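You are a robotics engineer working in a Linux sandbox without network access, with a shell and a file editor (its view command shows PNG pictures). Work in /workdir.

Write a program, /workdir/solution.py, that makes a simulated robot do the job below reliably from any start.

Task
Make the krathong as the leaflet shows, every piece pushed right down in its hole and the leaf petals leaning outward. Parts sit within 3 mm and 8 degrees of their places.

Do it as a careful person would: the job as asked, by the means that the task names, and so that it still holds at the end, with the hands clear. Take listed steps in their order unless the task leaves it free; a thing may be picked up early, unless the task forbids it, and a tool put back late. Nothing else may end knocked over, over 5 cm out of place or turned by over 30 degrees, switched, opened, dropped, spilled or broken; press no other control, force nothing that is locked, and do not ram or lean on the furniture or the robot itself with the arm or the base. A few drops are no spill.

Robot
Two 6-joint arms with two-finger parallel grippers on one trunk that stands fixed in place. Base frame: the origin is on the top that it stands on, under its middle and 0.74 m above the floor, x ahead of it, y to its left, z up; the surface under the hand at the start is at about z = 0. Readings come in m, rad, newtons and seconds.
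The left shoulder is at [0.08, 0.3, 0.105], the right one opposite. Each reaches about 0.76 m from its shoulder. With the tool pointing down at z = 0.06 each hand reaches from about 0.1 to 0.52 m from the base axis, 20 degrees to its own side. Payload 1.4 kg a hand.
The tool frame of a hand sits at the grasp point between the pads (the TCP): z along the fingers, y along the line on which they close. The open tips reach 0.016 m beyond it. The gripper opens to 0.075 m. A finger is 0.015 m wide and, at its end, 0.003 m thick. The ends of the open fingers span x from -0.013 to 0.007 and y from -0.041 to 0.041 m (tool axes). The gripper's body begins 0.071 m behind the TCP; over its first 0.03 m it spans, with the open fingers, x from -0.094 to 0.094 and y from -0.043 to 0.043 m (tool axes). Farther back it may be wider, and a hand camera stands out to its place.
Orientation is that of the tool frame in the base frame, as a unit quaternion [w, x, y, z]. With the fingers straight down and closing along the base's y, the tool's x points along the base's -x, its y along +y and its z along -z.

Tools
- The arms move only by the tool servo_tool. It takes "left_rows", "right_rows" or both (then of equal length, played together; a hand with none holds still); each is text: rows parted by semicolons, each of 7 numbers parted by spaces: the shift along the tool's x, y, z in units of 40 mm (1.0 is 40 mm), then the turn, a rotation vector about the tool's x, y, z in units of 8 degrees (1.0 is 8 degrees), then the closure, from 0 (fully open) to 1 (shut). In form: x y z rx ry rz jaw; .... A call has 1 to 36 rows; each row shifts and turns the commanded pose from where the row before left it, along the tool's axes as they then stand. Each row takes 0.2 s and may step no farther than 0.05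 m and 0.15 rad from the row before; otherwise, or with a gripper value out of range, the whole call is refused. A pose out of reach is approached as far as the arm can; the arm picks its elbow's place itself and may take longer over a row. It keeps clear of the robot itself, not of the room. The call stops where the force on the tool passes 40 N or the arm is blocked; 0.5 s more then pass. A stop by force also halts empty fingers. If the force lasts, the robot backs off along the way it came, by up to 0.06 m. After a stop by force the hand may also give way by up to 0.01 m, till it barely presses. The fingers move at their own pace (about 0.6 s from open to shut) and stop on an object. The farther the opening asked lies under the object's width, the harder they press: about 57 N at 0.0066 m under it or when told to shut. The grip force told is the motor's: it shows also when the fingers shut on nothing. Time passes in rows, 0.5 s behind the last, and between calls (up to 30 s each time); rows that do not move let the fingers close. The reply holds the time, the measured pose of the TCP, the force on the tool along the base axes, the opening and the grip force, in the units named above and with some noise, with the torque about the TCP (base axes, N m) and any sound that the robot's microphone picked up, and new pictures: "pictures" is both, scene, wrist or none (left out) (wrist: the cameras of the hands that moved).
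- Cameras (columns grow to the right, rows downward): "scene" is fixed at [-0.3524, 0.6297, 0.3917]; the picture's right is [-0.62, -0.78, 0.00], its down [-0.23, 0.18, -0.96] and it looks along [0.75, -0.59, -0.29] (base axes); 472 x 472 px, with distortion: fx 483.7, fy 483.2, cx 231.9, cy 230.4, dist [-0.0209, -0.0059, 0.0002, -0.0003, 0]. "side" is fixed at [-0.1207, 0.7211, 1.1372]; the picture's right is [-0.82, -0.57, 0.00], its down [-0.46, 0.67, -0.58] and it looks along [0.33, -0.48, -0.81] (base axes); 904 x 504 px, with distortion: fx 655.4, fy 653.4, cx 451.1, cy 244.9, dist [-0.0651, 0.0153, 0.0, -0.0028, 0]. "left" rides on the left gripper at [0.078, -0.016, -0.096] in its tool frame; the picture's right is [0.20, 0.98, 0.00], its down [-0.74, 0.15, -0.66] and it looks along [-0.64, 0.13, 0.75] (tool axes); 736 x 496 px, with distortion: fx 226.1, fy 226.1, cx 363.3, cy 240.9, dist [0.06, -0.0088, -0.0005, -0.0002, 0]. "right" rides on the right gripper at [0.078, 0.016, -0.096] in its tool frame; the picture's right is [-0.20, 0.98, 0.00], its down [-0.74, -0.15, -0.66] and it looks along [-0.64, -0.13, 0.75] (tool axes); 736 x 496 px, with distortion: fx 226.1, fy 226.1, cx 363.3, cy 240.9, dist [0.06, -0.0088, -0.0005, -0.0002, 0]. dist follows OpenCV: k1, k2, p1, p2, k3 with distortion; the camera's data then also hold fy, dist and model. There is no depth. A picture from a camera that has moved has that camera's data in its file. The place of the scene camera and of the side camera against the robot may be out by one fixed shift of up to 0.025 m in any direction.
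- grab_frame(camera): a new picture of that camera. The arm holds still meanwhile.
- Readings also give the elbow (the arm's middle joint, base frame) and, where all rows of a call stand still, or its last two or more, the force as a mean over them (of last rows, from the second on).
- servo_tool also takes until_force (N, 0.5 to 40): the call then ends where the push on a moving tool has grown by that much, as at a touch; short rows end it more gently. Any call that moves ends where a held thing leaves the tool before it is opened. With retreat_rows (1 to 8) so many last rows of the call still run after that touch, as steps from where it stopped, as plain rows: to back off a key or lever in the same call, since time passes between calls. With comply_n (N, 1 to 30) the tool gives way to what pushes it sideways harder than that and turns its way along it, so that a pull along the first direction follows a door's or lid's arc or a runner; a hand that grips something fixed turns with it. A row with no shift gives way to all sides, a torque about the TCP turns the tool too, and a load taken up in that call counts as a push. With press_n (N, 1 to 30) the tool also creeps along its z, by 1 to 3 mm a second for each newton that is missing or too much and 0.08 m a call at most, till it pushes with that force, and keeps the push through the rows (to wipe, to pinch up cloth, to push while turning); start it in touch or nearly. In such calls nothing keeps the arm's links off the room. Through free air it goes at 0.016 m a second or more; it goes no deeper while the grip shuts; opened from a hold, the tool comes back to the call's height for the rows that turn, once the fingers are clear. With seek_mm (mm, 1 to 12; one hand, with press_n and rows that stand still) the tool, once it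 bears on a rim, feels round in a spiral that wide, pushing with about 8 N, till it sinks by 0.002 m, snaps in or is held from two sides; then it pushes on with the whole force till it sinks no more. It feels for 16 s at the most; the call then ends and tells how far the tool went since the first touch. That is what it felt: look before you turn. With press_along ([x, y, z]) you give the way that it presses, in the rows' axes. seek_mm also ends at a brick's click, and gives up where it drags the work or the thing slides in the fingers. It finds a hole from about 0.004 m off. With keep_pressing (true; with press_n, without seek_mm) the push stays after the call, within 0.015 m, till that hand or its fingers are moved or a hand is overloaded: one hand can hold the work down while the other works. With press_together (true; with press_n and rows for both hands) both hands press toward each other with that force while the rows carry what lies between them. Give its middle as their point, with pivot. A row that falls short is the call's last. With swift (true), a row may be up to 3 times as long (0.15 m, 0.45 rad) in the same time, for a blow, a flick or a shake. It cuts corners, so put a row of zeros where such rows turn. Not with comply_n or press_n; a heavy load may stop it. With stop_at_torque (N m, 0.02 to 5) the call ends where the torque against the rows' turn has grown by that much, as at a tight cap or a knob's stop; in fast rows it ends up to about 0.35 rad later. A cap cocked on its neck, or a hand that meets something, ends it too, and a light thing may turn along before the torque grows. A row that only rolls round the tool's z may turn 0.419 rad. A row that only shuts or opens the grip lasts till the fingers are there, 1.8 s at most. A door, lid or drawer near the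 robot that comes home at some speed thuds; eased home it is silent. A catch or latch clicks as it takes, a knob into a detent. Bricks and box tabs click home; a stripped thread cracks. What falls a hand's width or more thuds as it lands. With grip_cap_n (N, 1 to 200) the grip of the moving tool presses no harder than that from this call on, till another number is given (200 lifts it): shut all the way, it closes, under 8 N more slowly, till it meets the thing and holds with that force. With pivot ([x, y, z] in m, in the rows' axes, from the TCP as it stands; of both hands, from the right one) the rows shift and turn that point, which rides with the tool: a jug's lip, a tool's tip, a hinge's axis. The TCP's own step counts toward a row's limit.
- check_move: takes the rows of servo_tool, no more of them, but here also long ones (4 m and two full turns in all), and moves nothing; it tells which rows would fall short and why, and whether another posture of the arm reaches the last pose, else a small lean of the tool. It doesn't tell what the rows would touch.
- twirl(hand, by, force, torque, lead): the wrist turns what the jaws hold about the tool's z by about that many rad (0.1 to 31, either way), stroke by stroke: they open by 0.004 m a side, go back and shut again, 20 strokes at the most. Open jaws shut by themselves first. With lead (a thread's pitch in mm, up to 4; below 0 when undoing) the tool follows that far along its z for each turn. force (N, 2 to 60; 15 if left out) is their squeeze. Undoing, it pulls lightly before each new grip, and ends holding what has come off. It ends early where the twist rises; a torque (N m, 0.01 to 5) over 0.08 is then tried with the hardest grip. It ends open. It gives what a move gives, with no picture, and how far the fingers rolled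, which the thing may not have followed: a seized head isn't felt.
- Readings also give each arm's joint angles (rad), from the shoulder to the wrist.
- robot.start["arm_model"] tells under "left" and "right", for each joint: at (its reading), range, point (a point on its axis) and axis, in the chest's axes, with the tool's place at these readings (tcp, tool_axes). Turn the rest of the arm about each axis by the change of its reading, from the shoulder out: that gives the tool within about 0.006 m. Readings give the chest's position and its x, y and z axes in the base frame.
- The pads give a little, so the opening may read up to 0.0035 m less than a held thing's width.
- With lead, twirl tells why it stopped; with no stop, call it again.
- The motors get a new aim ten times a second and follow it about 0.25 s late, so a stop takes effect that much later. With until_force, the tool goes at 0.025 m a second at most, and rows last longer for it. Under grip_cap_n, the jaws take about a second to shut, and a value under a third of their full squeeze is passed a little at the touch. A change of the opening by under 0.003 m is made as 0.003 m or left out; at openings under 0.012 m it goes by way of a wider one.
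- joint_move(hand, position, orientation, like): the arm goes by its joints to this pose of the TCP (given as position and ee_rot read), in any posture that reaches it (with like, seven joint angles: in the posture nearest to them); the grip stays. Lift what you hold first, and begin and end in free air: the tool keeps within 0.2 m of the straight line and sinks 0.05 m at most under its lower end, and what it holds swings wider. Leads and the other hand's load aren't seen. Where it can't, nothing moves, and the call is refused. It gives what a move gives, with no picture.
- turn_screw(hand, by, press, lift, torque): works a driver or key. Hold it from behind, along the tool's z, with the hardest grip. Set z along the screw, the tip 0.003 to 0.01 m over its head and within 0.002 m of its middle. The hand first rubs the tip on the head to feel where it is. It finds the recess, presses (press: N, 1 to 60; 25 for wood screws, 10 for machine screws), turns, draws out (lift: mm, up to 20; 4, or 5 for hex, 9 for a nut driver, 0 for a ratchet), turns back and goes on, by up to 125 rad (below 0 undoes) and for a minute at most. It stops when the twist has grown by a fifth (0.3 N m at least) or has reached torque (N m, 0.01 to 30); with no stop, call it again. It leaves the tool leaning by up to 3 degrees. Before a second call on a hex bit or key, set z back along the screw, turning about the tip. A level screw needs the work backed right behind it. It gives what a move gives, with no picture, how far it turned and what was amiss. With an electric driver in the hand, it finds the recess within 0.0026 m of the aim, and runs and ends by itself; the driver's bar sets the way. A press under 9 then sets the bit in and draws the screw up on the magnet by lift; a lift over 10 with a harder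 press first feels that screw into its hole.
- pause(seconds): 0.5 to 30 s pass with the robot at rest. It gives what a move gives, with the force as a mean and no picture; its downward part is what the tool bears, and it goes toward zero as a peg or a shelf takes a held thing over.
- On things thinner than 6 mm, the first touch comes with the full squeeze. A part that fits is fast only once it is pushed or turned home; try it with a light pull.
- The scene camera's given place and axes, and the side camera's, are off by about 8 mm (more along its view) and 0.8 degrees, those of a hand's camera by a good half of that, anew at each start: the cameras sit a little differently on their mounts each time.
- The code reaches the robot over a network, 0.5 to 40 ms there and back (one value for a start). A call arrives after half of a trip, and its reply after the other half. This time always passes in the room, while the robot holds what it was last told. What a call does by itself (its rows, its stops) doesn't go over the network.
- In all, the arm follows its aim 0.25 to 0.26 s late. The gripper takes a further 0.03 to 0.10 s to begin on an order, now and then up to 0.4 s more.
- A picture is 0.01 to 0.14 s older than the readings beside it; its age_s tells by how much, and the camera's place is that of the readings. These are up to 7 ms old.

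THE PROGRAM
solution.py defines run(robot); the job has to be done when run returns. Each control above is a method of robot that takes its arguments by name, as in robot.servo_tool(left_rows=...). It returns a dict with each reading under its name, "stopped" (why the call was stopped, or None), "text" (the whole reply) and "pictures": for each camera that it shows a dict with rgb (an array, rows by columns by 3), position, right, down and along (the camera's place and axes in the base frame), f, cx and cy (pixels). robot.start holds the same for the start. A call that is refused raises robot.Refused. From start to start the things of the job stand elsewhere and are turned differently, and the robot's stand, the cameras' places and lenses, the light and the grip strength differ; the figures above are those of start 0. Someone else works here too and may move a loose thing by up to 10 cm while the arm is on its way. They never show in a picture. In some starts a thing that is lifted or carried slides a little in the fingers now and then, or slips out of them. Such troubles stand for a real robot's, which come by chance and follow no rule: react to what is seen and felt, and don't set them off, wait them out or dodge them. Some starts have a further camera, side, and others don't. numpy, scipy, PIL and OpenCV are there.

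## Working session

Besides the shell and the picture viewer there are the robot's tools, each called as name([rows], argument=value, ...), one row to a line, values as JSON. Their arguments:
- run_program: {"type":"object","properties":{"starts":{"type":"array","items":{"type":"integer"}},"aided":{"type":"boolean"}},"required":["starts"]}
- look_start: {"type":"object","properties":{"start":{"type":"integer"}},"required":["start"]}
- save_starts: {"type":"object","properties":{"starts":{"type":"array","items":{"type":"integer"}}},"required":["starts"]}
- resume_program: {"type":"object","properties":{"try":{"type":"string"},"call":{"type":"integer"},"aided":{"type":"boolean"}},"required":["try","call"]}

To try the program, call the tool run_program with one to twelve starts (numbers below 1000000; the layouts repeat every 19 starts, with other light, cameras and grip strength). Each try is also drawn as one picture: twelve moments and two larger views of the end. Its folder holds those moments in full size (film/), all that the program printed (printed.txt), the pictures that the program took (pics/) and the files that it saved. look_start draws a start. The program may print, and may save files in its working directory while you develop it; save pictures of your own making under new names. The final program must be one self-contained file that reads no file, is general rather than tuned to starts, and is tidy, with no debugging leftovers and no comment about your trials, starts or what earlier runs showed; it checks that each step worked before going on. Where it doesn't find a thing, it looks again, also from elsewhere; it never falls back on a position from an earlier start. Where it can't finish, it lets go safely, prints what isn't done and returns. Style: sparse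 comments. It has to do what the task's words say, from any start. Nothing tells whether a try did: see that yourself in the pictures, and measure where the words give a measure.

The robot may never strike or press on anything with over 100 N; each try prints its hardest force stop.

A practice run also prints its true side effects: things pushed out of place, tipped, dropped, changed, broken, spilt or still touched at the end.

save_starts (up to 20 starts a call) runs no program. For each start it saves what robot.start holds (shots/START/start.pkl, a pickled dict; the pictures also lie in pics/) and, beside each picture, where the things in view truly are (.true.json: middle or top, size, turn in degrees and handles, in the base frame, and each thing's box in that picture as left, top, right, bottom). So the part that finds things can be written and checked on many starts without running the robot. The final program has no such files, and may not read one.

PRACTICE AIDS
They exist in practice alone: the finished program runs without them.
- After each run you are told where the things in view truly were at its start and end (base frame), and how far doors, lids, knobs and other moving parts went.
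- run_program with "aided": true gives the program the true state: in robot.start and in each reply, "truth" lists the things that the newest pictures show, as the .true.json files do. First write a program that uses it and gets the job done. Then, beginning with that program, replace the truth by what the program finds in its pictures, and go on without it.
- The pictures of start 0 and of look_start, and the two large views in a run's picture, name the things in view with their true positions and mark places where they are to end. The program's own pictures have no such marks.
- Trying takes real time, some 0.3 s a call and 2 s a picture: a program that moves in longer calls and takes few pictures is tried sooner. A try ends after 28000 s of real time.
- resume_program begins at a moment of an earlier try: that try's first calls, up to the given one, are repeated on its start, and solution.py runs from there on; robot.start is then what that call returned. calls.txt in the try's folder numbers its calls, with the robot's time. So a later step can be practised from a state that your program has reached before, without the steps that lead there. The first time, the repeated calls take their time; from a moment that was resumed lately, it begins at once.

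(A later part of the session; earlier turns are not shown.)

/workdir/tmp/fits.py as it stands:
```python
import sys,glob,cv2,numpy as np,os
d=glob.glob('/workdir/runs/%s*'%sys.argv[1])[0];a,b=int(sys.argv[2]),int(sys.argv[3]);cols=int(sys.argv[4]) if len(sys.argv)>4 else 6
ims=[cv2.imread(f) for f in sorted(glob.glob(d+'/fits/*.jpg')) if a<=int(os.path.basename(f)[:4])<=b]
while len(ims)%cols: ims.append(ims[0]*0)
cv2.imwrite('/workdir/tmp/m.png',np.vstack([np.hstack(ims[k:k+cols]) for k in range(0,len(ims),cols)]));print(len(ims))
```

```bash
cd /workdir; for s in 2 17; do echo "### $s"; python3 tmp/dg.py 035_start$s | cut -c1-1100; done
```

```text
### 2
 |78 mapped {mar: 0, ama: 0, pet: 0, can: 0, inc: 0}
 |78 pick mar [ 0.18 -0.41 0.02] t0 R l-15 r0.1 c0.4 |88 cl s32.5/3.2 p32.5/2.8 s32.5/2.7 |91 set mar in 1 R |112 ++ 1 mar
 |113 pick mar [ 0.19 -0.48 0.02] t0 R l-12 r0.1 c0.4 |126 cl s32.2/3.3 p32.2/3.3 s32.2/2.8 |129 set mar in 0 R |150 ++ 0 mar
 |151 pick mar [ 0.47 -0.65 0.02] t87 R l63 r0.6 c3.2 |152 !! no clear way for the right arm < pick travel
 |152 pick mar [ 0.47 -0.65 0.02] t87 R l62 r0.7 c3.2 |163 cl s34.3/1.4 p30.1/4.6 s30.4/5.4 |166 upright mar R l61 swing 53 t34 c0.9 at [ 0.24 -0.31] |174 lean now 13 |175 set mar in 2 R |178 !! row 21 (row 21: the arm would meet the other arm; short by 0.011 m and 0.0 rad) < set_in locate watch play |178 set mar in 2 R |213 ++ 2 mar
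 |214 pick ama [ 0.28 -0.28 0.03] t0 R l-15 r0.1 c0.4 |228 cl s22.4/1.8 p22.4/1.9 s22.4/2.3 |231 set ama in 4 R |257 ++ 4 ama
 |258 pick ama [ 0.34 -0.27 0.03] t0 R l-15 r0.2 c0.5 |270 cl s22.4/10.4 p21.3/4.2 s21.3/3.3 |273 set ama in 5 R |315 ++ 5 ama
 |316 pick ama [ 0.32 -0.41 0.03] t0 R l-14 r0.2 c0.6 |328 cl s21.7/7.5 p21.0/4.3 s21.0/3.8 |331 set ama in 3 R |358 ++ 3 ama
 |359 pick pet [0.35 0.2 0.06] t0 L l-35 r0.2 c3.7 |370 cl s42.0/4.1 p41.6/2.8 s41.6/3.0 |374 set pet in 13 L |396 ++ 13 pet
 |397 pick pet [0.44 0.2 0.06] t0 L l-40 r0.3 c4.4 |408 cl s41.3/3.2 p41.3/3.3 s41.3/3.6 |412 set pet in 11 L |443 ++ 11 pet
 |444 pick pet [0.46 0.08 0.03] t89 L l56 r0.4 c4.9 |457 cl s40.9/3.1 p40.9/2.8 s40.9/2.7 |460 set pet in 9 L |497 ++ 9 pet
 |498 pick pet [0.17 0.2 0. ] t74 R l-93 r0.9 c6.0 |511 cl s40.9/9.3 p40.3/4.9 s40.3/5.0 |514 upright pet R l-93 swing -69 t34 c1.9 at [ 0.27 -0.47] |525 lean now -42 |526 set pet in 6 R |547 ++ 6 pet
 |548 pick pet [0.28 0.26 0.03] t58 L l31 r0.2 c6.5 |560 cl s42.7/2.5 p42.3/1.9 s42.3/2.5 |563 upright pet L l30 swing 38 t34 c4.3 at [0.24 0.25] |572 lean now 4 |573 upright pet L l4 swing 12 t20 c4.0 at [0.24 0.23] |583 lean now -6 |584 set pet in 8 L |606 ++ 8 pet
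 |607 pick pet [0.37 0.28 0.03] t58 L l48 r0.2 c6.9 |618 cl s41.6/2.4 p41.6/2.6 s41.6/2.8 |621 upright pet L l39 swing 47 t34 c4.6 at [0.24 0.25] |631 lean now 7 |632 upright pet L l7 swing 15 t20 c4.1 at [0.24 0.23] |641 lean now 0 |642 set pet in 7 L |646 !! row 12 (row 12: the arm would meet the other arm; short by 0.007 m and 0.017 rad) < set_in locate watch pla |647 set pet in 7 L |673 ++ 7 pet
 |674 pick pet [0.14 0.27 0. ] t77 R l-116 r0.9 c7.9 |681 !! row 2 (row 2: the arm would meet the other arm; short by 0.01 m and 0.017 rad) < pick settle slide play
 |682 pick pet [0.38 0.04 0.01] t118 L l128 r1.1 c8.1 |695 cl s42.3/4.7 p42.0/2.6 s42.3/3.0 |698 lay down pet L |716 !!!! BUG /devlib.py", line 120, in look_closer |716 !! bug < 
 |717 pick pet [0.14 0.27 0. ] t77 R l-123 r1.7 c8.7 |724 !! row 2 (row 2: the arm would meet the other arm; short by 0.004 m and 0.0 rad) < pick settle slide play
 |725 pick pet [0.24 0.04 0.02] t95 R l-85 r2.7 c7.3 |736 cl s44.4/2.0 p41.3/3.7 s41.3/3.8 |739 upright pet R l-83 swing -59 t34 c1.3 at [ 0.27 -0.43] |749 !! the pet has left the fingers < upright check_hold |758 !!!! BUG /devlib.py", line 120, in look_closer |758 !! bug < 
 |759 pick pet [0.14 0.27 0. ] t77 R l-101 r3.3 c8.2 |762 !! row 3 (row 3: the arm would meet the other arm; short by 0.008 m and 0.017 rad) < pick travel play
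 |762 pick pet [0.14 0.27 0. ] t77 R l-100 r3.1 c8.1 |764 !! row 1 (row 1: the arm would meet the other arm; short by 0.005 m and 0.017 rad) < pick travel play
 |764 pick pet [0.14 0.27 0. ] t77 R l-100 r3.2 c8.2.
 |766 pick pet [0.14 0.27 0. ] t77 R l-99 r3.2 c8.1.
 |768 pick can [ 0.41 -0.32 0.06] t0 R l-23 r0.2 c0.5 |769 !! no clear way for the right arm < pick travel
 |769 pick can [ 0.41 -0.32 0.06] t0 R l-24 r0.1 c0.4 |770 !! no clear way for the right arm < pick travel
 |770 pick can [ 0.41 -0.32 0.06] t0 R l-25 r0.1 c0.4.
 |771 pick can [ 0.41 -0.32 0.06] t0 R l-25 r0.1 c0.4.
 |772 pick can [ 0.41 -0.32 0.06] t0 R l-24 r0.2 c0.4.
 |773 pick can [ 0.41 -0.32 0.06] t0 R l-26 r0.1 c0.4.
 |774 pick can [ 0.41 -0.32 0.06] t0 R l-24 r0.2 c0.4.
 |775 pick can [ 0.41 -0.32 0.06] t0 R l-26 r0.1 c0.4.
 |776 pick can [ 0.41 -0.32 0.06] t0 R l-25 r0.2 c0.5.
 |777 pick inc [ 0.42 -0.37 0.07] t1 R l-32 r0.1 c0.4.
 |778 pick inc [ 0.42 -0.37 0.07] t1 R l-33 r0.1 c0.4.
 |779 pick inc [ 0.42 -0.37 0.07] t1 R l-33 r0.1 c0.4.
 |780 pick inc [ 0.42 -0.37 0.07] t1 R l-34 r0.1 c0.4.
 |781 pick inc [ 0.42 -0.37 0.07] t1 R l-33 r0.1 c0.4.
 |782 pick inc [ 0.42 -0.37 0.07] t1 R l-33 r0.1 c0.4.
 |783 pick inc [ 0.42 -0.37 0.07] t1 R l-32 r0.1 c0.4.
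 |784 pick inc [ 0.42 -0.37 0.07] t1 R l-33 r0.1 c0.4.
 |785 pick inc [ 0.42 -0.37 0.07] t1 R l-33 r0.1 c0.4. |787 end
### 17
 |109 mapped {mar: 0, ama: 0, pet: 0, can: 0, inc: 0}
 |109 pick mar [ 0.23 -0.11 0.03] t0 R l-14 r0.1 c0.5 |119 cl s32.6/8.9 p31.7/3.8 s31.7/3.7 |122 set mar in 2 R |152 ++ 2 mar
 |153 pick mar [ 0.13 -0.24 0.02] t0 R l9 r0.1 c0.9 |163 cl s32.4/10.1 p31.0/4.1 s31.0/4.4 |166 set mar in 1 R |233 ++ 1 mar
 |234 pick mar [ 0.14 -0.33 0.02] t0 R l15 r0.1 c1.1 |252 cl s33.1/6.4 p32.4/2.9 s32.4/3.1 |255 set mar in 0 R |290 ++ 0 mar
 |291 pick ama [ 0.28 -0.4 0.03] t0 R l-15 r0.1 c0.5 |304 cl s23.5/0.9 p23.5/0.6 s23.5/0.5 s23.5/1.1 p23.5/1.2 s23.5/1.4 |307 set ama in 5 R |328 ++ 5 ama
 |329 pick ama [ 0.4 -0.38 0.03] t0 R l18 r0.4 c1.3 |342 cl s22.8/0.7 p22.8/1.8 s22.8/1.5 |345 set ama in 3 R |369 ++ 3 ama
 |370 pick ama [ 0.41 -0.01 0.01] t67 L l-48 r1.0 c1.9 |383 cl s23.0/1.3 p23.0/2.0 s23.0/1.0 |386 set ama in 4 L |389 !! row 10 (row 10: the arm cant take that pose from this posture; short by 0.018 m and 0.07 rad) < set_in loca |389 set ama in 4 L |410 ++ 4 ama
 |411 pick pet [0.39 0.27 0.06] t0 L l-26 r0.1 c3.3 |423 cl s41.8/3.8 p41.5/2.2 s41.5/1.8 |427 set pet in 12 L |451 ++ 12 pet
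 |452 pick pet [0.21 0.35 0.06] t0 L l18 r0.4 c3.5 |465 cl s39.8/5.1 p39.6/3.8 s39.6/4.2 |469 set pet in 8 L |496 ++ 8 pet
 |497 pick pet [0.18 0.42 0.02] t49 L l-33 r0.6 c3.1 |508 cl s38.4/4.9 p38.4/5.2 s38.4/5.7 |511 set pet in 6 L |637 !! the pet has turned in the fingers < set_in lowest |638 set pet in 14 L |687 ++ 14 pet
 |688 pick pet [0.17 0.28 0.02] t53 L l-39 r0.6 c3.9 |700 cl s43.7/16.8 p39.6/3.8 s39.6/3.8 |703 set pet in 6 L |735 ++ 6 pet
 |736 pick pet [0.32 0.42 0.03] t80 L l45 r0.8 c4.6 |748 cl s43.2/1.7 p39.6/3.9 s39.6/3.6 |751 set pet in 10 L |897 ++ 10 pet
 |898 pick pet [0.35 0.5 0.02] t79 L l-59 r0.8 c5.2 |911 cl s40.6/10.2 p39.4/4.6 s39.4/4.2 |914 upright pet L l-58 swing -34 t34 c1.5 at [0.22 0.42] |923 lean now -30 |924 set pet in 9 L |951 ++ 9 pet
 |951 pick pet [0.24 0.16 0. ] t77 L l84 r1.3 c6.9 |961 cl s41.8/5.4 p41.3/3.8 s41.3/3.9 |964 upright pet L l87 swing 79 t48 c3.6 at [0.29 0.22] |965 !! no clear way for the left arm < upright travel |966 upright pet L l87 swing 79 t48 c3.6 at [0.29 0.22] |967 !! no clear way for the left arm < upright travel.................................................. |994 end
```

```bash
cd /workdir; for s in 1 2 4 12 17; do echo "### $s"; grep '==' runs/035_start$s/log.txt | sed -n '1p;5p;10p;20p;$p' | cut -c1-30,100-200 | sed 's/  */ /g'; grep '==' runs/035_start$s/log.txt | tail -1; done; python3 tmp/dg.py 035_start12 0 1500| cut -c1-700; nproc
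```

```text
### 1
86 == mapped {'marigold': np.iint64(0), 'incense': np.int64(0)} (273 s)
138 == set marigold in 2 by ri
236 == pick amaranth [ 0.4 -0
391 == lay down petal by left 
925 == end (2926 s)
925 == end (2926 s)
### 2
78 == mapped {'marigold': np.iint64(0), 'incense': np.int64(0)} (224 s)
129 == set marigold in 0 by ri
178 == set marigold in 2 by ri
412 == set petal in 11 by left
787 == end (2028 s)
787 == end (2028 s)
### 4
84 == mapped {'marigold': np.iint64(0), 'incense': np.int64(0)} (215 s)
170 == set marigold in 1 by ri
264 == look again (642 s)
330 == pick amaranth [ 0.41 -0
774 == end (1572 s)
774 == end (1572 s)
### 12
105 == mapped {'marigold': np..int64(0), 'incense': np.int64(0)} (253 s)
266 == set marigold in 2 by ri
348 == look again (755 s)
768 == look again (1438 s)
3339 == end (7626 s)
3339 == end (7626 s)
### 17
109 == mapped {'marigold': np..int64(0), 'incense': np.int64(0)} (280 s)
166 == set marigold in 1 by ri
329 == pick amaranth [ 0.4 -0
511 == set petal in 6 by left 
994 == end (2486 s)
994 == end (2486 s)
 |105 mapped {mar: 0, ama: 0, pet: 0, can: 0, inc: 0}
 |105 pick mar [ 0.23 -0.38 0.03] t0 R l-15 r0.1 c0.4 |116 cl s33.1/9.1 p31.9/3.4 s31.9/3.6 |119 set mar in 2 R |250 !!!! BUG /devlib.py", line 120, in look_closer |250 !! bug < 
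 |251 pick mar [ 0.28 -0.3 0.04] t0 R l-14 r0.2 c0.5 |262 cl s33.1/5.3 p32.6/3.0 s32.6/3.1 |266 set mar in 2 R |278 !! the mar has turned in the fingers < set_in lowest |279 upright mar R l-90 swing -98 t41 c1.7 at [ 0.29 -0.2 ] |289 lean now -5 |290 lay down mar R |312 !!!! BUG /devlib.py", line 120, in look_closer |312 !! bug < 
 |313 pick mar [ 0.42 -0.38 0.03] t92 R l-123 r1.1 c8.8 |324 cl s34.0/2.0 p34.0/2.1 s34.0/2.1 |327 lay down mar R |347 !!!! BUG /devlib.py", line 120, in look_closer |347 !! bug < 
 |348 look again |390 !!!! BUG look again); super().look_again(*a); self.say( missing, {k: self.missing(k) for k in C.COUNTS}) |390 !! bug < 
 |390 look again |439 !!!! BUG look again); super().look_again(*a); self.say( missing, {k: self.missing(k) for k in C.COUNTS}) |439 !! bug < 
 |439 look again |477 !!!! BUG look again); super().look_again(*a); self.say( missing, {k: self.missing(k) for k in C.COUNTS}) |477 !! bug < 
 |477 look again |524 !!!! BUG look again); super().look_again(*a); self.say( missing, {k: self.missing(k) for k in C.COUNTS}) |524 !! bug < 
 |524 look again |562 !!!! BUG look again); super().look_again(*a); self.say( missing, {k: self.missing(k) for k in C.COUNTS}) |562 !! bug < 
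 |562 pick ama [ 0.4 -0.23 0.03] t0 R l-23 r0.2 c0.6 |564 !! the ama is not where it was < pick refit |579 !!!! BUG /devlib.py", line 120, in look_closer |579 !! bug <  |597 !!!! BUG /devlib.py", line 120, in look_closer |597 !! bug < ..
 |610 pick ama [ 0.28 -0.56 0.01] t71 R l33 r0.4 c1.4 |622 cl s23.2/0.9 p23.2/1.5 s23.2/1.5 |629 set ama in 5 R |672 ++ 5 ama
 |673 look again |725 !!!! BUG look again); super().look_again(*a); self.say( missing, {k: self.missing(k) for k in C.COUNTS}) |725 !! bug < 
 |725 look again |768 !!!! BUG look again); super().look_again(*a); self.say( missing, {k: self.missing(k) for k in C.COUNTS}) |768 !! bug < 
 |768 look again |812 !!!! BUG look again); super().look_again(*a); self.say( missing, {k: self.missing(k) for k in C.COUNTS}) |812 !! bug < 
 |812 look again |855 !!!! BUG look again); super().look_again(*a); self.say( missing, {k: self.missing(k) for k in C.COUNTS}) |855 !! bug < 
 |855 look again |894 !!!! BUG look again); super().look_again(*a); self.say( missing, {k: self.missing(k) for k in C.COUNTS}) |894 !! bug < 
 |894 look again |927 !!!! BUG look again); super().look_again(*a); self.say( missing, {k: self.missing(k) for k in C.COUNTS}) |927 !! bug < 
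 |927 look again |968 !!!! BUG look again); super().look_again(*a); self.say( missing, {k: self.missing(k) for k in C.COUNTS}) |968 !! bug < 
 |968 look again |1005 missing {mar: np.int64(0), ama: np.int64(0), pet: np.int64(0), can: np.int64(0), inc: np.int64(0)} |1005 ++ 2 mar
 |1005 pick ama [ 0.49 -0.13 0.02] t0 R l-37 r0.4 c1.1 |1012 !! the ama is not where it was < pick refit |1022 !!!! BUG /devlib.py", line 120, in look_closer |1022 !! bug < 
 |1023 pick ama [ 0.4 -0.28 0.02] t89 R l70 r6.6 c9.4 |1038 cl s20.2/2.4 p20.2/2.3 s20.0/2.4 |1041 upright ama R l70 swing 54 t34 c0.8 at [ 0.28 -0.19] |1052 !! the ama has left the fingers < upright check_hold |1071 !!!! BUG /devlib.py", line 120, in look_closer |1071 !! bug < 
 |1071 look again |1110 !!!! BUG look again); super().look_again(*a); self.say( missing, {k: self.missing(k) for k in C.COUNTS}) |1110 !! bug < 
 |1110 look again |1151 !!!! BUG look again); super().look_again(*a); self.say( missing, {k: self.missing(k) for k in C.COUNTS}) |1151 !! bug < 
 |1151 look again |1183 !!!! BUG look again); super().look_again(*a); self.say( missing, {k: self.missing(k) for k in C.COUNTS}) |1183 !! bug < 
 |1183 look again |1220 !!!! BUG look again); super().look_again(*a); self.say( missing, {k: self.missing(k) for k in C.COUNTS}) |1220 !! bug < 
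 |1220 look again |1259 !!!! BUG look again); super().look_again(*a); self.say( missing, {k: self.missing(k) for k in C.COUNTS}) |1259 !! bug < 
 |1259 look again |1307 !!!! BUG look again); super().look_again(*a); self.say( missing, {k: self.missing(k) for k in C.COUNTS}) |1307 !! bug < 
 |1307 pick pet [0.37 0.3 0.06] t4 L l-12 r0.1 c1.8 |1319 cl s40.9/6.2 p40.3/3.8 s40.3/4.2 |1323 set pet in 9 L |1359 ++ 9 pet
 |1360 pick pet [0.51 0.29 0.01] t116 L l-145 r0.9 c7.1 |1360 !! no clear way for the right arm < pick travel travel
 |1360 pick pet [0.51 0.29 0.01] t116 L l-151 r0.8 c7.2 |1376 cl s40.9/4.4 p40.5/3.9 s40.5/3.4 |1379 lay down pet L |1400 !!!! BUG /devlib.py", line 120, in look_closer |1400 !! bug < 
 |1401 pick pet [0.4 0.14 0.02] t96 L l61 r1.8 c4.5 |1414 cl s40.3/4.4 p40.1/4.2 s40.1/4.0 |1417 upright pet L l61 swing 45 t34 c0.8 at [0.28 0.43] |1426 lean now 26 |1427 set pet in 12 L |1473 ++ 12 pet
 |1474 pick pet [0.43 0.46 0.02] t98 L l-100 r2.1 c6.4 |1490 cl s43.7/0.9 p40.5/4.2 s40.5/3.8 |1493 upright pet L l-100 swing -60 t48 c1.3 at [0.29 0.2 ]
2
```

```bash
cd /workdir; awk '$1>=119 && $1<=250' runs/035_start12/log.txt | grep -v '^ ' | cut -c1-150 | head -48
```

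```text
119 == set marigold in 2 by right (292 s)
121   fix mar q0.68 moved [0.5 2.9 3.5|-0.6 0.0 -0.3] dr 1.2 hole 35.1|0.9 tip [ 1.1  5.3 18.2] s1.00 w31.9 f3.8 l-12
129   fix mar q0.54 moved [-0.3 -1.8 -2.1|0.8 0.0 0.5] dr 2.3 0.2 hole 32.4|0.1 tip [ 1.   3.9 15.8] s0.14 w31.9 f3.6 l-13
139   fix mar q0.57 moved [0.2 -0.7 0.0|3.4 0.7 2.6] dr 0.3 0.2 hole 21.1|3.6 tip [-0.4 -0.1  4.8] s0.12 w31.9 f3.2 l-16
148   fix mar q0.52 moved [-0.2 -1.8 0.8|-14.7 0.4 -0.1] dr 0.6 0.1 hole 12.0|14.6 tip [-0.1 -6.  -4. ] s1.55 w31.9 f3.2 l-1
156   fix mar q0.57 moved [0.4 1.9 -0.2|14.6 0.8 2.2] dr 0.2 0.4 hole 18.5|1.3 tip [0.5 0.4 2.1] s0.11 w31.9 f3.8 l-16
167   fix mar q0.55 moved [0.1 -0.0 0.0|-0.0 0.2 1.2] dr 0.1 0.3 hole 21.0|0.2 tip [-0.8 -0.3  4.6] s0.12 w31.9 f3.0 l-16
175   fix mar q0.53 moved [-0.5 -1.6 1.3|-12.9 -0.5 0.4] dr 0.9 0.5 hole 13.6|12.9 tip [ 0.3 -4.7 -2.5] s1.56 w31.9 f3.8 l-3
183   fix mar q0.51 moved [0.3 1.8 -0.8|10.9 0.6 0.4] dr 0.6 0.3 hole 20.0|1.9 tip [0.4 0.2 3.6] s0.13 w31.9 f3.5 l-14
186   fix mar q0.64 moved [-0.4 1.2 2.0|-4.2 -0.9 -1.4] dr 1.0 0.1 hole 22.4|6.2 tip [0.2 0.1 6. ] s0.24 w31.9 f3.4 l-10
197   fix mar q0.65 moved [0.9 -1.9 -0.6|-4.5 -5.6 -1.7] dr 0.3 0.9 hole 21.5|7.1 tip [ 1.1 -3.   5.1] s0.46 w31.9 f3.5 l-6
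210   fix mar q0.58 moved [-0.0 0.0 0.0|0.8 0.4 -1.3] dr 0.3 0.8 hole 21.5|0.5 tip [ 0.3 -0.2  5.1] s0.40 w31.9 f3.8 l-6
223   fix mar q0.63 moved [0.3 0.7 2.0|-7.6 2.5 -0.2] dr 0.2 0.4 hole 12.7|8.0 tip [ 0.6 -1.4 -3.6] s1.73 w31.9 f3.7 l0
231   fix mar q0.63 moved [-0.0 0.0 0.0|-0.2 -0.1 0.0] dr 0.4 0.3 hole 3.0|0.2 tip [  0.4   2.4 -14.5] s1.35 w31.9 f4.1 l0
240   fix mar q0.44 moved [0.8 -0.5 -0.1|-0.0 1.0 0.1] dr 0.1 1.4 hole 0.9|1.0 tip [  0.5  -0.5 -16.5] s2.08
250 !!!! BUG /devlib.py", line 120, in look_closer
250 !! SETBACK bug < 
```

```bash
cd /workdir; awk '$1>=693 && $1<=900' runs/035_start1/log.txt | grep -v '^ ' | cut -c1-150 | head -50
```

```text
693 == set incense in 17 by right (1712 s)
696   fix inc q0.60 moved [0.3 0.4 0.3|-0.3 -0.1 -0.3] dr 0.5 hole 27.7|0.4 tip [ 2.6  2.4 11.1] s1.15 w4.0 f20.8 l-31
699   fix inc q0.42 moved [-0.0 -1.2 -1.4|-0.4 -0.0 -0.9] dr 1.5 0.2 hole 25.3|0.8 tip [2.7 3.6 8.5] s0.18 w4.0 f20.5 l-31
702   fix inc q0.49 moved [-0.2 -1.2 -2.4|-2.4 -1.4 -1.1] dr 1.2 0.1 hole 23.1|3.6 tip [3.4 5.5 6.1] s0.10 w4.0 f21.1 l-28
705   fix inc q0.54 moved [-0.1 -0.9 -0.2|1.5 -0.1 -0.6] dr 1.0 0.2 hole 23.1|2.4 tip [3.5 6.3 5.7] s0.11 w4.0 f21.3 l-30
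711   fix inc q0.48 moved [0.0 0.0 0.0|-0.0 -0.0 -0.2] dr 0.2 0.8 hole 20.3|0.5 tip [-0.6  1.   3.9] s0.11 w4.0 f20.6 l-30
714   fix inc q0.47 moved [0.1 -0.3 -12.2|0.0 1.5 0.2] dr 0.3 1.3 hole 0.8|1.4 tip [  0.8   0.5 -16.1] s0.19 w4.0 f20.2 l-30
717   fix inc q0.31 moved [0.7 -14.7 2.2|-10.3 -1.8 -1.0] dr 0.1 1.2 hole 15.3|11.0 tip [  8.1  16.4 -14.5] s1.16 w4.0 f20.9 l-19
721   fix inc q0.39 moved [-1.3 -0.5 2.0|0.3 0.2 -0.9] dr 0.3 1.4 hole 2.5|0.4 tip [  1.5  -0.4 -14.4] s1.03
742 !!!! BUG /devlib.py", line 120, in look_closer
742 !! SETBACK bug < 
743 == pick incense [ 0.44 -0.27  0.07] tilt 1 by right  lean -31 risk 0.1 cost 0.6 (1904 s)
745   fix inc q0.74 moved [-0.5 -1.6 -0.1|-0.8 0.4 0.8] dr 2.8
749   fix inc q0.44 moved [-0.3 1.3 0.1|0.0 2.5 -0.2] dr 1.5
754   closed incense True s3.7/18.9 p3.7/18.5
757   fix inc q0.68 moved [-0.4 0.8 -0.0|4.0 0.7 -0.3] dr 0.0 w3.7 f18.6 l-37
758 == set incense in 17 by right (1931 s)
761   fix inc q0.76 moved [0.0 -0.1 -0.1|-0.1 -0.2 -0.6] dr 1.0 hole 35.7|2.2 tip [12.   2.9 17.3] s0.36 w3.7 f19.4 l-36
764   fix inc q0.68 moved [-0.0 -0.3 -0.2|0.2 -0.0 0.3] dr 1.1 0.2 hole 35.6|2.1 tip [12.3  2.7 17.1] s0.19 w3.7 f18.6 l-37
770   fix inc q0.63 moved [-0.1 -0.0 -0.1|-0.5 0.1 -0.7] dr 0.1 1.3 hole 38.3|7.8 tip [19.8  3.2 17.6] s0.17 w3.7 f19.1 l-36
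776   fix inc q0.66 moved [-0.0 0.0 -0.0|0.1 0.0 -0.3] dr 0.2 0.3 hole 37.1|6.9 tip [18.4  3.3 16.8] s0.17 w3.7 f19.1 l-36
779   fix inc q0.65 moved [0.0 0.1 -0.0|-0.6 -0.1 -0.4] dr 0.2 0.6 hole 37.3|8.7 tip [22.3  3.7 15.2] s0.16 w3.7 f19.3 l-35
782   fix inc q0.60 moved [0.0 0.1 -0.0|0.4 -0.0 -0.3] dr 0.2 1.7 hole 38.7|10.5 tip [21.4  2.9 17.8] s0.14 w3.7 f18.9 l-36
788   fix inc q0.62 moved [-0.0 0.2 -0.0|0.6 0.0 -0.7] dr 0.1 0.9 hole 34.7|5.6 tip [15.3  1.7 15.5] s0.13 w3.7 f19.3 l-36
791   fix inc q0.56 moved [-0.0 0.1 0.0|-0.7 0.2 -0.1] dr 0.2 0.6 hole 35.5|8.2 tip [21.1  2.6 13.8] s0.14 w3.7 f19.1 l-36
794   fix inc q0.58 moved [-0.1 0.2 -0.0|-0.1 -0.1 -0.1] dr 0.2 1.5 hole 37.4|10.7 tip [22.7  2.6 15.5] s0.14 w3.7 f19.5 l-36
797   fix inc q0.51 moved [-0.0 0.2 -0.0|-0.4 0.0 0.1] dr 1.5 0.2 hole 37.3|11.0 tip [22.7  2.7 15.5] s0.13 w4.0 f20.1 l-35
803   fix inc q0.51 moved [0.1 0.2 -0.1|-0.2 -0.1 -0.1] dr 0.3 0.8 hole 32.8|6.3 tip [14.8  1.5 13.7] s0.13 w4.0 f19.7 l-35
806   fix inc q0.60 moved [0.0 0.4 -1.2|-3.6 -0.0 -4.8] dr 0.2 0.6 hole 29.8|10.3 tip [19.5  2.1  8.6] s0.10 w4.0 f19.2 l-32
809   fix inc q0.62 moved [0.0 0.1 0.1|-0.0 0.0 -2.0] dr 0.2 1.4 hole 31.2|12.7 tip [22.   2.5  9.1] s0.11 w4.0 f20.1 l-32
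815   fix inc q0.66 moved [0.0 0.0 0.0|-0.2 -0.1 -3.0] dr 0.4 0.9 hole 23.7|4.9 tip [9.4 3.3 5.8] s0.12 w4.0 f20.2 l-31
819   fix inc q0.67 moved [0.1 -0.1 0.0|-0.1 -0.1 -1.8] dr 0.1 0.6 hole 24.1|6.2 tip [12.8  4.4  4.7] s0.12 w4.0 f20.3 l-31
822   fix inc q0.66 moved [-0.0 -0.0 0.0|-0.0 -0.0 -1.1] dr 0.2 1.0 hole 25.5|8.8 tip [15.2  4.7  5.5] s0.12 w4.0 f20.6 l-31
826   fix inc q0.64 moved [0.0 -0.1 0.0|0.0 0.1 1.8] dr 0.6 0.3 hole 25.8|8.7 tip [15.5  4.5  5.7] s0.14 w4.0 f20.3 l-31
832   fix inc q0.66 moved [0.1 -0.1 -0.0|0.2 -0.0 1.2] dr 0.6 0.6 hole 21.5|3.7 tip [7.6 3.  3.9] s0.14 w4.0 f20.5 l-31
835   fix inc q0.71 moved [-0.2 0.2 2.3|1.6 -0.3 3.8] dr 0.1 0.6 hole 24.7|4.2 tip [10.3  4.1  6.3] s0.25 w4.0 f20.3 l-33
838   fix inc q0.69 moved [-0.0 0.0 0.0|-0.2 0.2 2.3] dr 0.3 1.2 hole 25.8|6.6 tip [12.3  4.1  7. ] s0.19 w4.0 f20.5 l-33
844   fix inc q0.64 moved [0.1 -0.0 -0.0|-0.1 0.0 3.0] dr 0.6 1.2 hole 24.3|4.6 tip [10.2  1.2  6.3] s0.17 w4.0 f20.6 l-33
848   fix inc q0.71 moved [-0.1 0.0 0.0|0.1 0.2 2.4] dr 0.3 0.8 hole 25.5|5.7 tip [13.3  2.1  6.2] s0.18 w4.0 f20.5 l-33
851   fix inc q0.65 moved [-0.1 -0.2 -1.7|-0.5 0.1 4.7] dr 0.2 1.6 hole 25.4|8.4 tip [15.8  1.9  5.3] s0.30 w4.0 f20.2 l-32
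859   fix inc q0.58 moved [0.0 0.1 -0.1|0.0 0.0 -4.2] dr 1.7 0.2 hole 25.4|8.4 tip [15.7  1.8  5.4] s0.15 w4.0 f20.6 l-32
865   fix inc q0.53 moved [0.1 -0.1 -0.1|0.3 -0.3 -3.3] dr 0.3 0.9 hole 20.9|3.4 tip [7.2 0.6 3.6] s0.12 w4.0 f20.8 l-33
869   fix inc q0.58 moved [0.1 0.0 -0.0|-0.3 -0.0 -2.0] dr 0.4 0.1 hole 22.2|5.0 tip [10.8  1.3  3.8] s0.12 w4.0 f20.6 l-32
872   fix inc q0.59 moved [-0.0 -0.0 -0.0|-0.0 0.1 -1.5] dr 0.6 0.9 hole 23.0|6.7 tip [12.2  1.1  4.3] s0.12 w4.0 f21.1 l-32
878   fix inc q0.53 moved [0.1 0.1 0.0|-0.5 -0.1 -1.7] dr 2.7 2.0 hole 20.4|2.5 tip [5.7 1.  3.4] s0.12 w4.0 f21.1 l-32
884   fix inc q0.52 moved [0.1 0.1 0.1|-0.2 0.1 -2.6] dr 3.3 2.1 hole 19.6|0.0 tip [4.  0.8 2.9] s0.13 w4.0 f20.8 l-32
890   fix inc q0.51 moved [1.1 0.0 -0.7|-1.1 -0.8 -10.5] dr 0.8 0.7 hole 19.4|0.0 tip [-2.1  3.7  2.4] s0.14 w4.0 f20.8 l-30
895   fix inc q0.46 moved [0.5 0.0 0.0|0.6 1.8 -11.0] dr 1.6 1.6 hole 18.7|0.0 tip [-6.9  3.6 -0.1] s0.23 w4.0 f20.6 l-32
898 !! SETBACK the base or a rack has been moved < work_on carry_on set_in check_hold fix
899 == set incense in 17 by right (2833 s)
```

```bash
cd /workdir; python3 tmp/fits.py 035_start12 121 240 7 && cp tmp/m.png tmp/m1.png; python3 tmp/fits.py 035_start1 696 782 7
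```

```text
28Traceback (most recent call last):
  File "/workdir/tmp/fits.py", line 5, in <module>
    cv2.imwrite('/workdir/tmp/m.png',np.vstack([np.hstack(ims[k:k+cols]) for k in range(0,len(ims),cols)]));print(len(ims))
                                     ~~~~~~~~~^^^^^^^^^^^^^^^^^^^^^^^^^^^^^^^^^^^^^^^^^^^^^^^^^^^^^^^^^^^^
    return _nx.concatenate(arrs, 0, dtype=dtype, casting=casting)
           ~~~~~~~~~~~~~~~^^^^^^^^^^^^^^^^^^^^^^^^^^^^^^^^^^^^^^^
ValueError: need at least one array to concatenate
```

```bash
cd /workdir; ls runs/035_start1/ runs/035_start12; ls runs/035_start1/fits | wc -l; ls runs/035_start1/fits | tail -5; ls runs/035_start12/fits | wc -l; ls -d runs/035_start1*; df -h /workdir | tail -1
```

```text
runs/035_start1/:
calls.pkl
calls.txt
film
film.png
fits
log.txt
map.pkl
pics
printed.txt
solution.py
states

runs/035_start12:
calls.pkl
calls.txt
film
film.png
fits
log.txt
map.pkl
pics
printed.txt
solution.py
states
248
0890l.jpg
0890r.jpg
0895l.jpg
0895r.jpg
0901r.jpg
377
runs/035_start1
runs/035_start12
runs/035_start17
/dev/vda        252G  5.8G   76G   8% /
```

```bash
cd /workdir; sed -i "s#d=glob.glob('/workdir/runs/%s\*'%sys.argv\[1\])\[0\]#d=sorted(glob.glob('/workdir/runs/%s*'%sys.argv[1]),key=len)[0]#" tmp/fits.py; python3 tmp/fits.py 035_start1 696 782 7
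```

```text
35
```

View /workdir/tmp/m1.png

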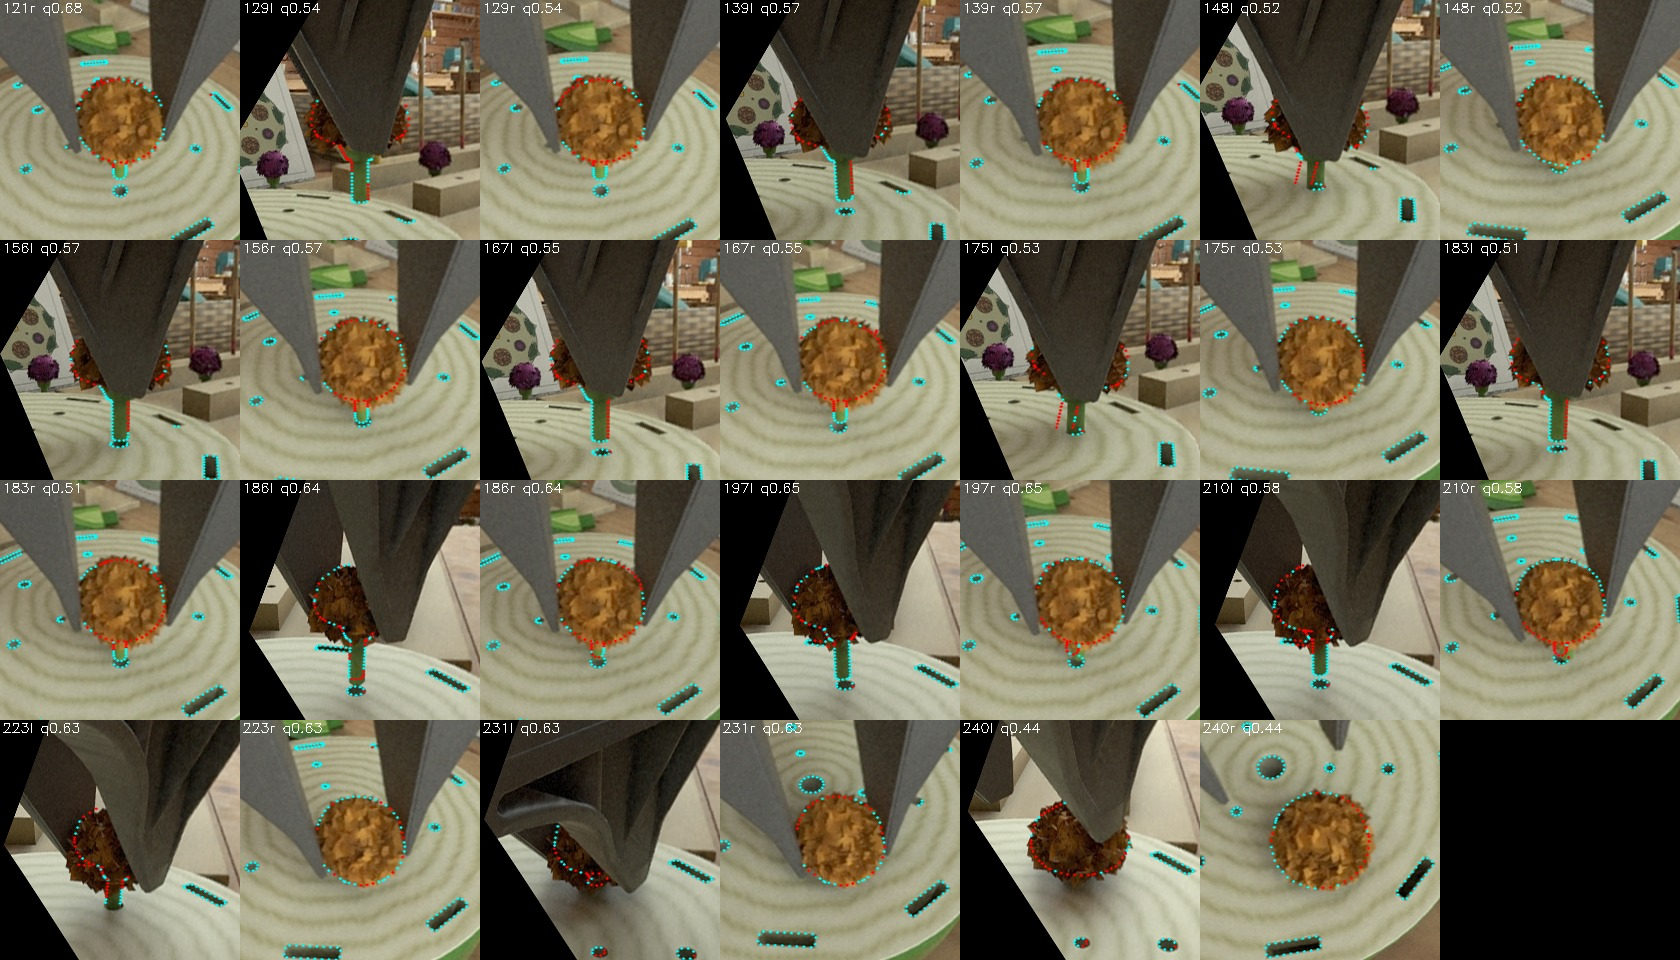

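View /workdir/tmp/m.png

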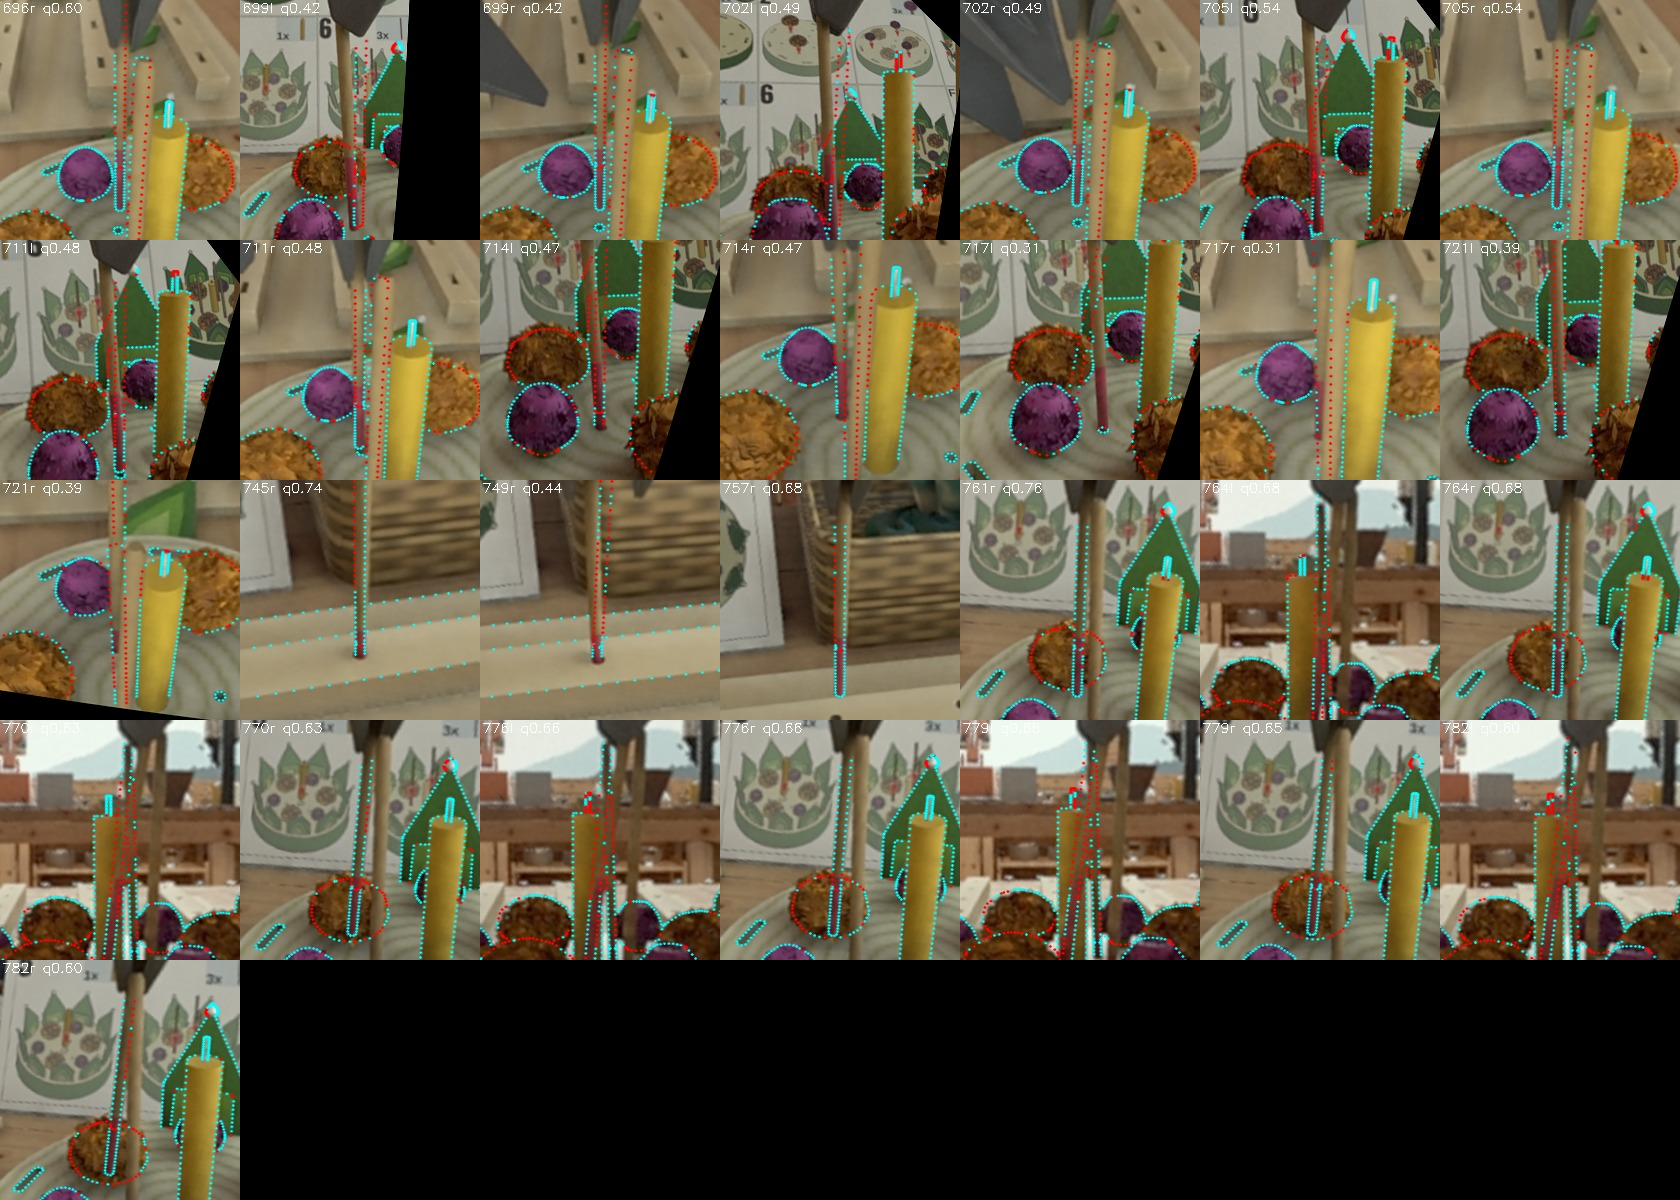

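```bash
cd /workdir; cat tmp/u1.py; cat tmp/hd.py; python3 tmp/u1.py 035 2>&1 | cut -c1-200
```

```text
from hd import *
import re
for run in sorted(glob.glob('/workdir/runs/%s_start*'%sys.argv[1])):
    try: L=open(run+'/log.txt').read().split('\n')
    except: continue
    marks=[(int(s.split()[0]),s,i) for i,s in enumerate(L) if ' == ' in s]
    for (n,s,i),(m,s2,j) in zip(marks,marks[1:]):
        if 'upright' not in s or m-n<6: continue
        A,B=(pickle.load(open(run+'/states/%04d.pkl'%k,'rb')) for k in (n,m));h='left' if 'left' in s else 'right'
        kind,T=A['held'][h];line=apply(T,GRIPS[kind].line);d=in_pads(line);k=d>min(d.max()-MM,0);p=GRIPS[kind].line[k].mean(0)
        out='%s %d %s %s l%d %s pinch z%.0f depth %.1f at x%.0f z%.0f'%(run[-7:],n,kind[:3],h[0],lean(T)/DEG,re.search(r'swing \S+ tilt \d+',s)[0],p[2]*1e3,d.max()*1e3,*apply(T,p)[[0,2]]*1e3)
        q=re.findall(r'q([\d.-]+) moved.* w([\d.]+) f([\d.]+)',' \n'.join(L[i:j]))
        if B['held'][h] and 'left the' not in ' '.join(L[i:j]):
            U=B['held'][h][1];out+=' -> l%d moved %s'%(lean(U)/DEG,((apply(U,p)-apply(T,p))[[0,2]]*1e3).round(1))
        else: out+=' LOST'
        print(out,q[-1] if q else '')
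import sys,pickle,time,glob;sys.path[:0]=['/workdir/build','/workdir/tmp','/workdir/dev']
from core import *;from devlib import *;from truth import start_truth
from mont import mont
def load(n,cls=None,views=True): return restore(n if isinstance(n,str) else sorted(glob.glob(f'/workdir/runs/*_start{n}/map.pkl'))[-1],cls,views)
def ortho(views,z,x0,x1,y0,y1,step):
    X,Y=np.meshgrid(np.arange(x1,x0,-step),np.arange(y1,y0,-step),indexing='ij');P=np.stack([X,Y,0*X+z],-1).reshape(-1,3)
    st=[]
    for v in views:
        ok=v.sees(P)&(norm(P-v.eye())<.6);c=np.full((len(P),3),np.nan,np.float32);c[ok]=v.colour(v.pixel(P[ok]));st.append(c)
    import warnings;warnings.simplefilter('ignore')
    return np.nan_to_num(np.nanmedian(st,0)).reshape(X.shape+(3,)).clip(0,255).astype(np.uint8)[...,::-1].copy()
def draw(view,things,scale=1,gamma=.7,reach=2):
    im=cv2.resize((255*((view.rgb*view.arm.gains)/255.).clip(0,1)**gamma).astype(np.uint8)[...,::-1],None,fx=scale,fy=scale,interpolation=cv2.INTER_CUBIC)
    for t in things:
        m=match(view,t,things,reach)
        if m is None: continue
        for u,w,e in zip((view.pixel(apply(t.T,m.P))+.5)*scale-.5,m.weight,m.miss): cv2.circle(im,(int(u[0]*16),int(u[1]*16)),14,(255,255,0) if w>.3 and abs(e)<1.2 else (0,0,255),-1,cv2.LINE_AA,4)
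    return im
def crop(view,things,t,half=.06,n=300,gamma=.7):
    C=view.camera();d=np.asarray(t)-C[:3,3];R=frame(d,np.cross(d,EZ+[1e-3,0,0]));g=np.linspace(-half,half,n);X_,Y_=np.meshgrid(g,g)
    W=np.asarray(t)+X_[...,None]*R[:,0]+Y_[...,None]*R[:,1]
    im=cv2.remap(np.ascontiguousarray((view.rgb*view.arm.gains)[...,::-1]).astype(np.float32),view.pixel(W).astype(np.float32),None,cv2.INTER_CUBIC)
    im=(255*(im.clip(0,255)/255.)**gamma).astype(np.uint8);ff=norm(d)*(n-1)/2/half
    for tg in things:
        m=match(view,tg,things,2)
        if m is None: continue
        p=(apply(tg.T,m.P)-C[:3,3])@R;uv=p[:,:2]/p[:,2:]*ff+(n-1)/2
        for u,w,e in zip(uv,m.weight,m.miss):
            if np.abs(u).max()<3000: cv2.circle(im,(int(round(u[0]*16)),int(round(u[1]*16))),16,(255,255,0) if w>.3 and abs(e)<1.2 else (0,0,255),-1,cv2.LINE_AA,4)
    return im
def tile(ims,cols,name='/workdir/tmp/m.png'):
    ims=list(ims)
    while len(ims)%cols: ims.append(ims[0]*0)
    cv2.imwrite(name,np.vstack([np.hstack(ims[k:k+cols]) for k in range(0,len(ims),cols)]))
def top(S,st=.002,views=None):
    im=ortho(views or S.views[::2],.008,0,.75,-.75,.7,st);px=lambda P:np.int32(np.c_[(.7-P[:,1])/st,(.75-P[:,0])/st])
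    for t in S.obstacles():
        for so in t.shape.solids:
            P=apply(t.T,so.points)
            if t in S.backdrop: P=P[P[:,2]<.02] if (P[:,2]<.02).sum()>2 and abs(t.T[2,2])>.99 else P[so.points[:,2]>-.01]
            cv2.polylines(im,[cv2.convexHull(px(P))],True,(255,255,0) if getattr(t,'sure',True) else (0,0,255),1)
    return im
_start1 363 pet l l41 swing 49 tilt 34 pinch z10 depth 7.5 at x1 z6 -> l38 moved [-0.1  0.4] ('0.84', '41.5', '3.2')
_start1 372 pet l l38 swing 38 tilt 34 pinch z10 depth 7.4 at x1 z6 -> l27 moved [1. 3.] ('0.25', '41.5', '3.2')
_start1 381 pet l l27 swing 35 tilt 34 pinch z10 depth 5.2 at x2 z9 -> l21 moved [-0.3 -3.5] ('0.48', '41.5', '2.8')
_start1 534 pet l l-84 swing -60 tilt 34 pinch z16 depth 2.9 at x-1 z14 LOST ('0.82', '42.3', '3.1')
_start1 571 pet l l85 swing 69 tilt 41 pinch z18 depth 4.5 at x-0 z12 LOST ('0.76', '40.8', '3.7')
start12 279 mar r l-90 swing -98 tilt 41 pinch z15 depth 9.3 at x-6 z3 -> l-5 moved [ 1.7 -4.5] ('0.64', '32.6', '2.7')
start12 1041 ama r l70 swing 54 tilt 34 pinch z15 depth -4.3 at x2 z21 LOST ('0.78', '20.0', '2.4')
start12 1417 pet l l61 swing 45 tilt 34 pinch z14 depth 2.7 at x3 z14 -> l26 moved [-1.7  3.5] ('0.73', '40.1', '3.9')
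start12 1493 pet l l-100 swing -60 tilt 48 pinch z10 depth 3.8 at x-0 z12 -> l-89 moved [-0.2  0.8] ('0.64', '40.5', '3.5')
start12 1502 pet l l-89 swing -57 tilt 34 pinch z10 depth 3.0 at x-1 z13 LOST ('0.69', '40.5', '4.0')
start12 1926 pet l l-69 swing -45 tilt 34 pinch z12 depth 2.1 at x-2 z14 -> l-33 moved [-2.7  4.6] ('0.74', '42.8', '1.8')
start12 1958 pet l l-35 swing -11 tilt 20 pinch z20 depth -2.1 at x-11 z13 -> l-24 moved [-0.2 -0.3] ('0.81', '42.8', '2.1')
start12 2008 pet l l-75 swing -51 tilt 34 pinch z19 depth 0.7 at x-4 z15 -> l-31 moved [-3.3  2.2] ('0.80', '40.9', '3.2')
start12 2090 pet l l-61 swing -69 tilt 34 pinch z18 depth -0.5 at x-6 z15 LOST ('0.71', '42.5', '2.3')
start12 2919 inc r l-55 swing -15 tilt 20 pinch z73 depth 8.2 at x1 z9 -> l-44 moved [-1.3 -3.4] ('0.80', '3.8', '20.1')
start12 2930 inc r l-44 swing -52 tilt 34 pinch z73 depth 9.8 at x-0 z6 -> l7 moved [ 6.3 -8.3] ('0.86', '4.1', '22.1')
start12 3097 inc r l45 swing 37 tilt 27 pinch z67 depth -3.1 at x10 z-12 LOST ('0.60', '4.3', '18.7')
start12 3105 inc r l45 swing 37 tilt 27 pinch z67 depth -3.0 at x10 z-12 LOST 
start17 914 pet l l-58 swing -34 tilt 34 pinch z22 depth 0.3 at x-6 z14 -> l-30 moved [-1.1  0.6] ('0.53', '39.4', '3.9')
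_start2 166 mar r l61 swing 53 tilt 34 pinch z15 depth 5.0 at x2 z10 -> l13 moved [3.  1.1] ('0.84', '30.1', '4.8')
_start2 514 pet r l-93 swing -69 tilt 34 pinch z13 depth 3.9 at x-1 z13 -> l-42 moved [-2.9  4.6] ('0.85', '40.3', '4.3')
_start2 563 pet l l30 swing 38 tilt 34 pinch z18 depth 7.1 at x-0 z8 -> l4 moved [ 2.8 -1.6] ('0.79', '42.3', '2.3')
_start2 573 pet l l4 swing 12 tilt 20 pinch z17 depth 5.0 at x2 z7 -> l-6 moved [-0.3  1.3] ('0.69', '42.3', '2.1')
_start2 621 pet l l39 swing 47 tilt 34 pinch z18 depth 7.8 at x-2 z8 -> l7 moved [2.8 1.8] ('0.89', '41.6', '2.9')
_start2 632 pet l l7 swing 15 tilt 20 pinch z18 depth 5.8 at x1 z9 -> l0 moved [0.1 0.8] ('0.78', '41.6', '3.0')
_start2 739 pet r l-83 swing -59 tilt 34 pinch z14 depth 2.4 at x-2 z14 LOST ('0.79', '40.9', '3.9')
```

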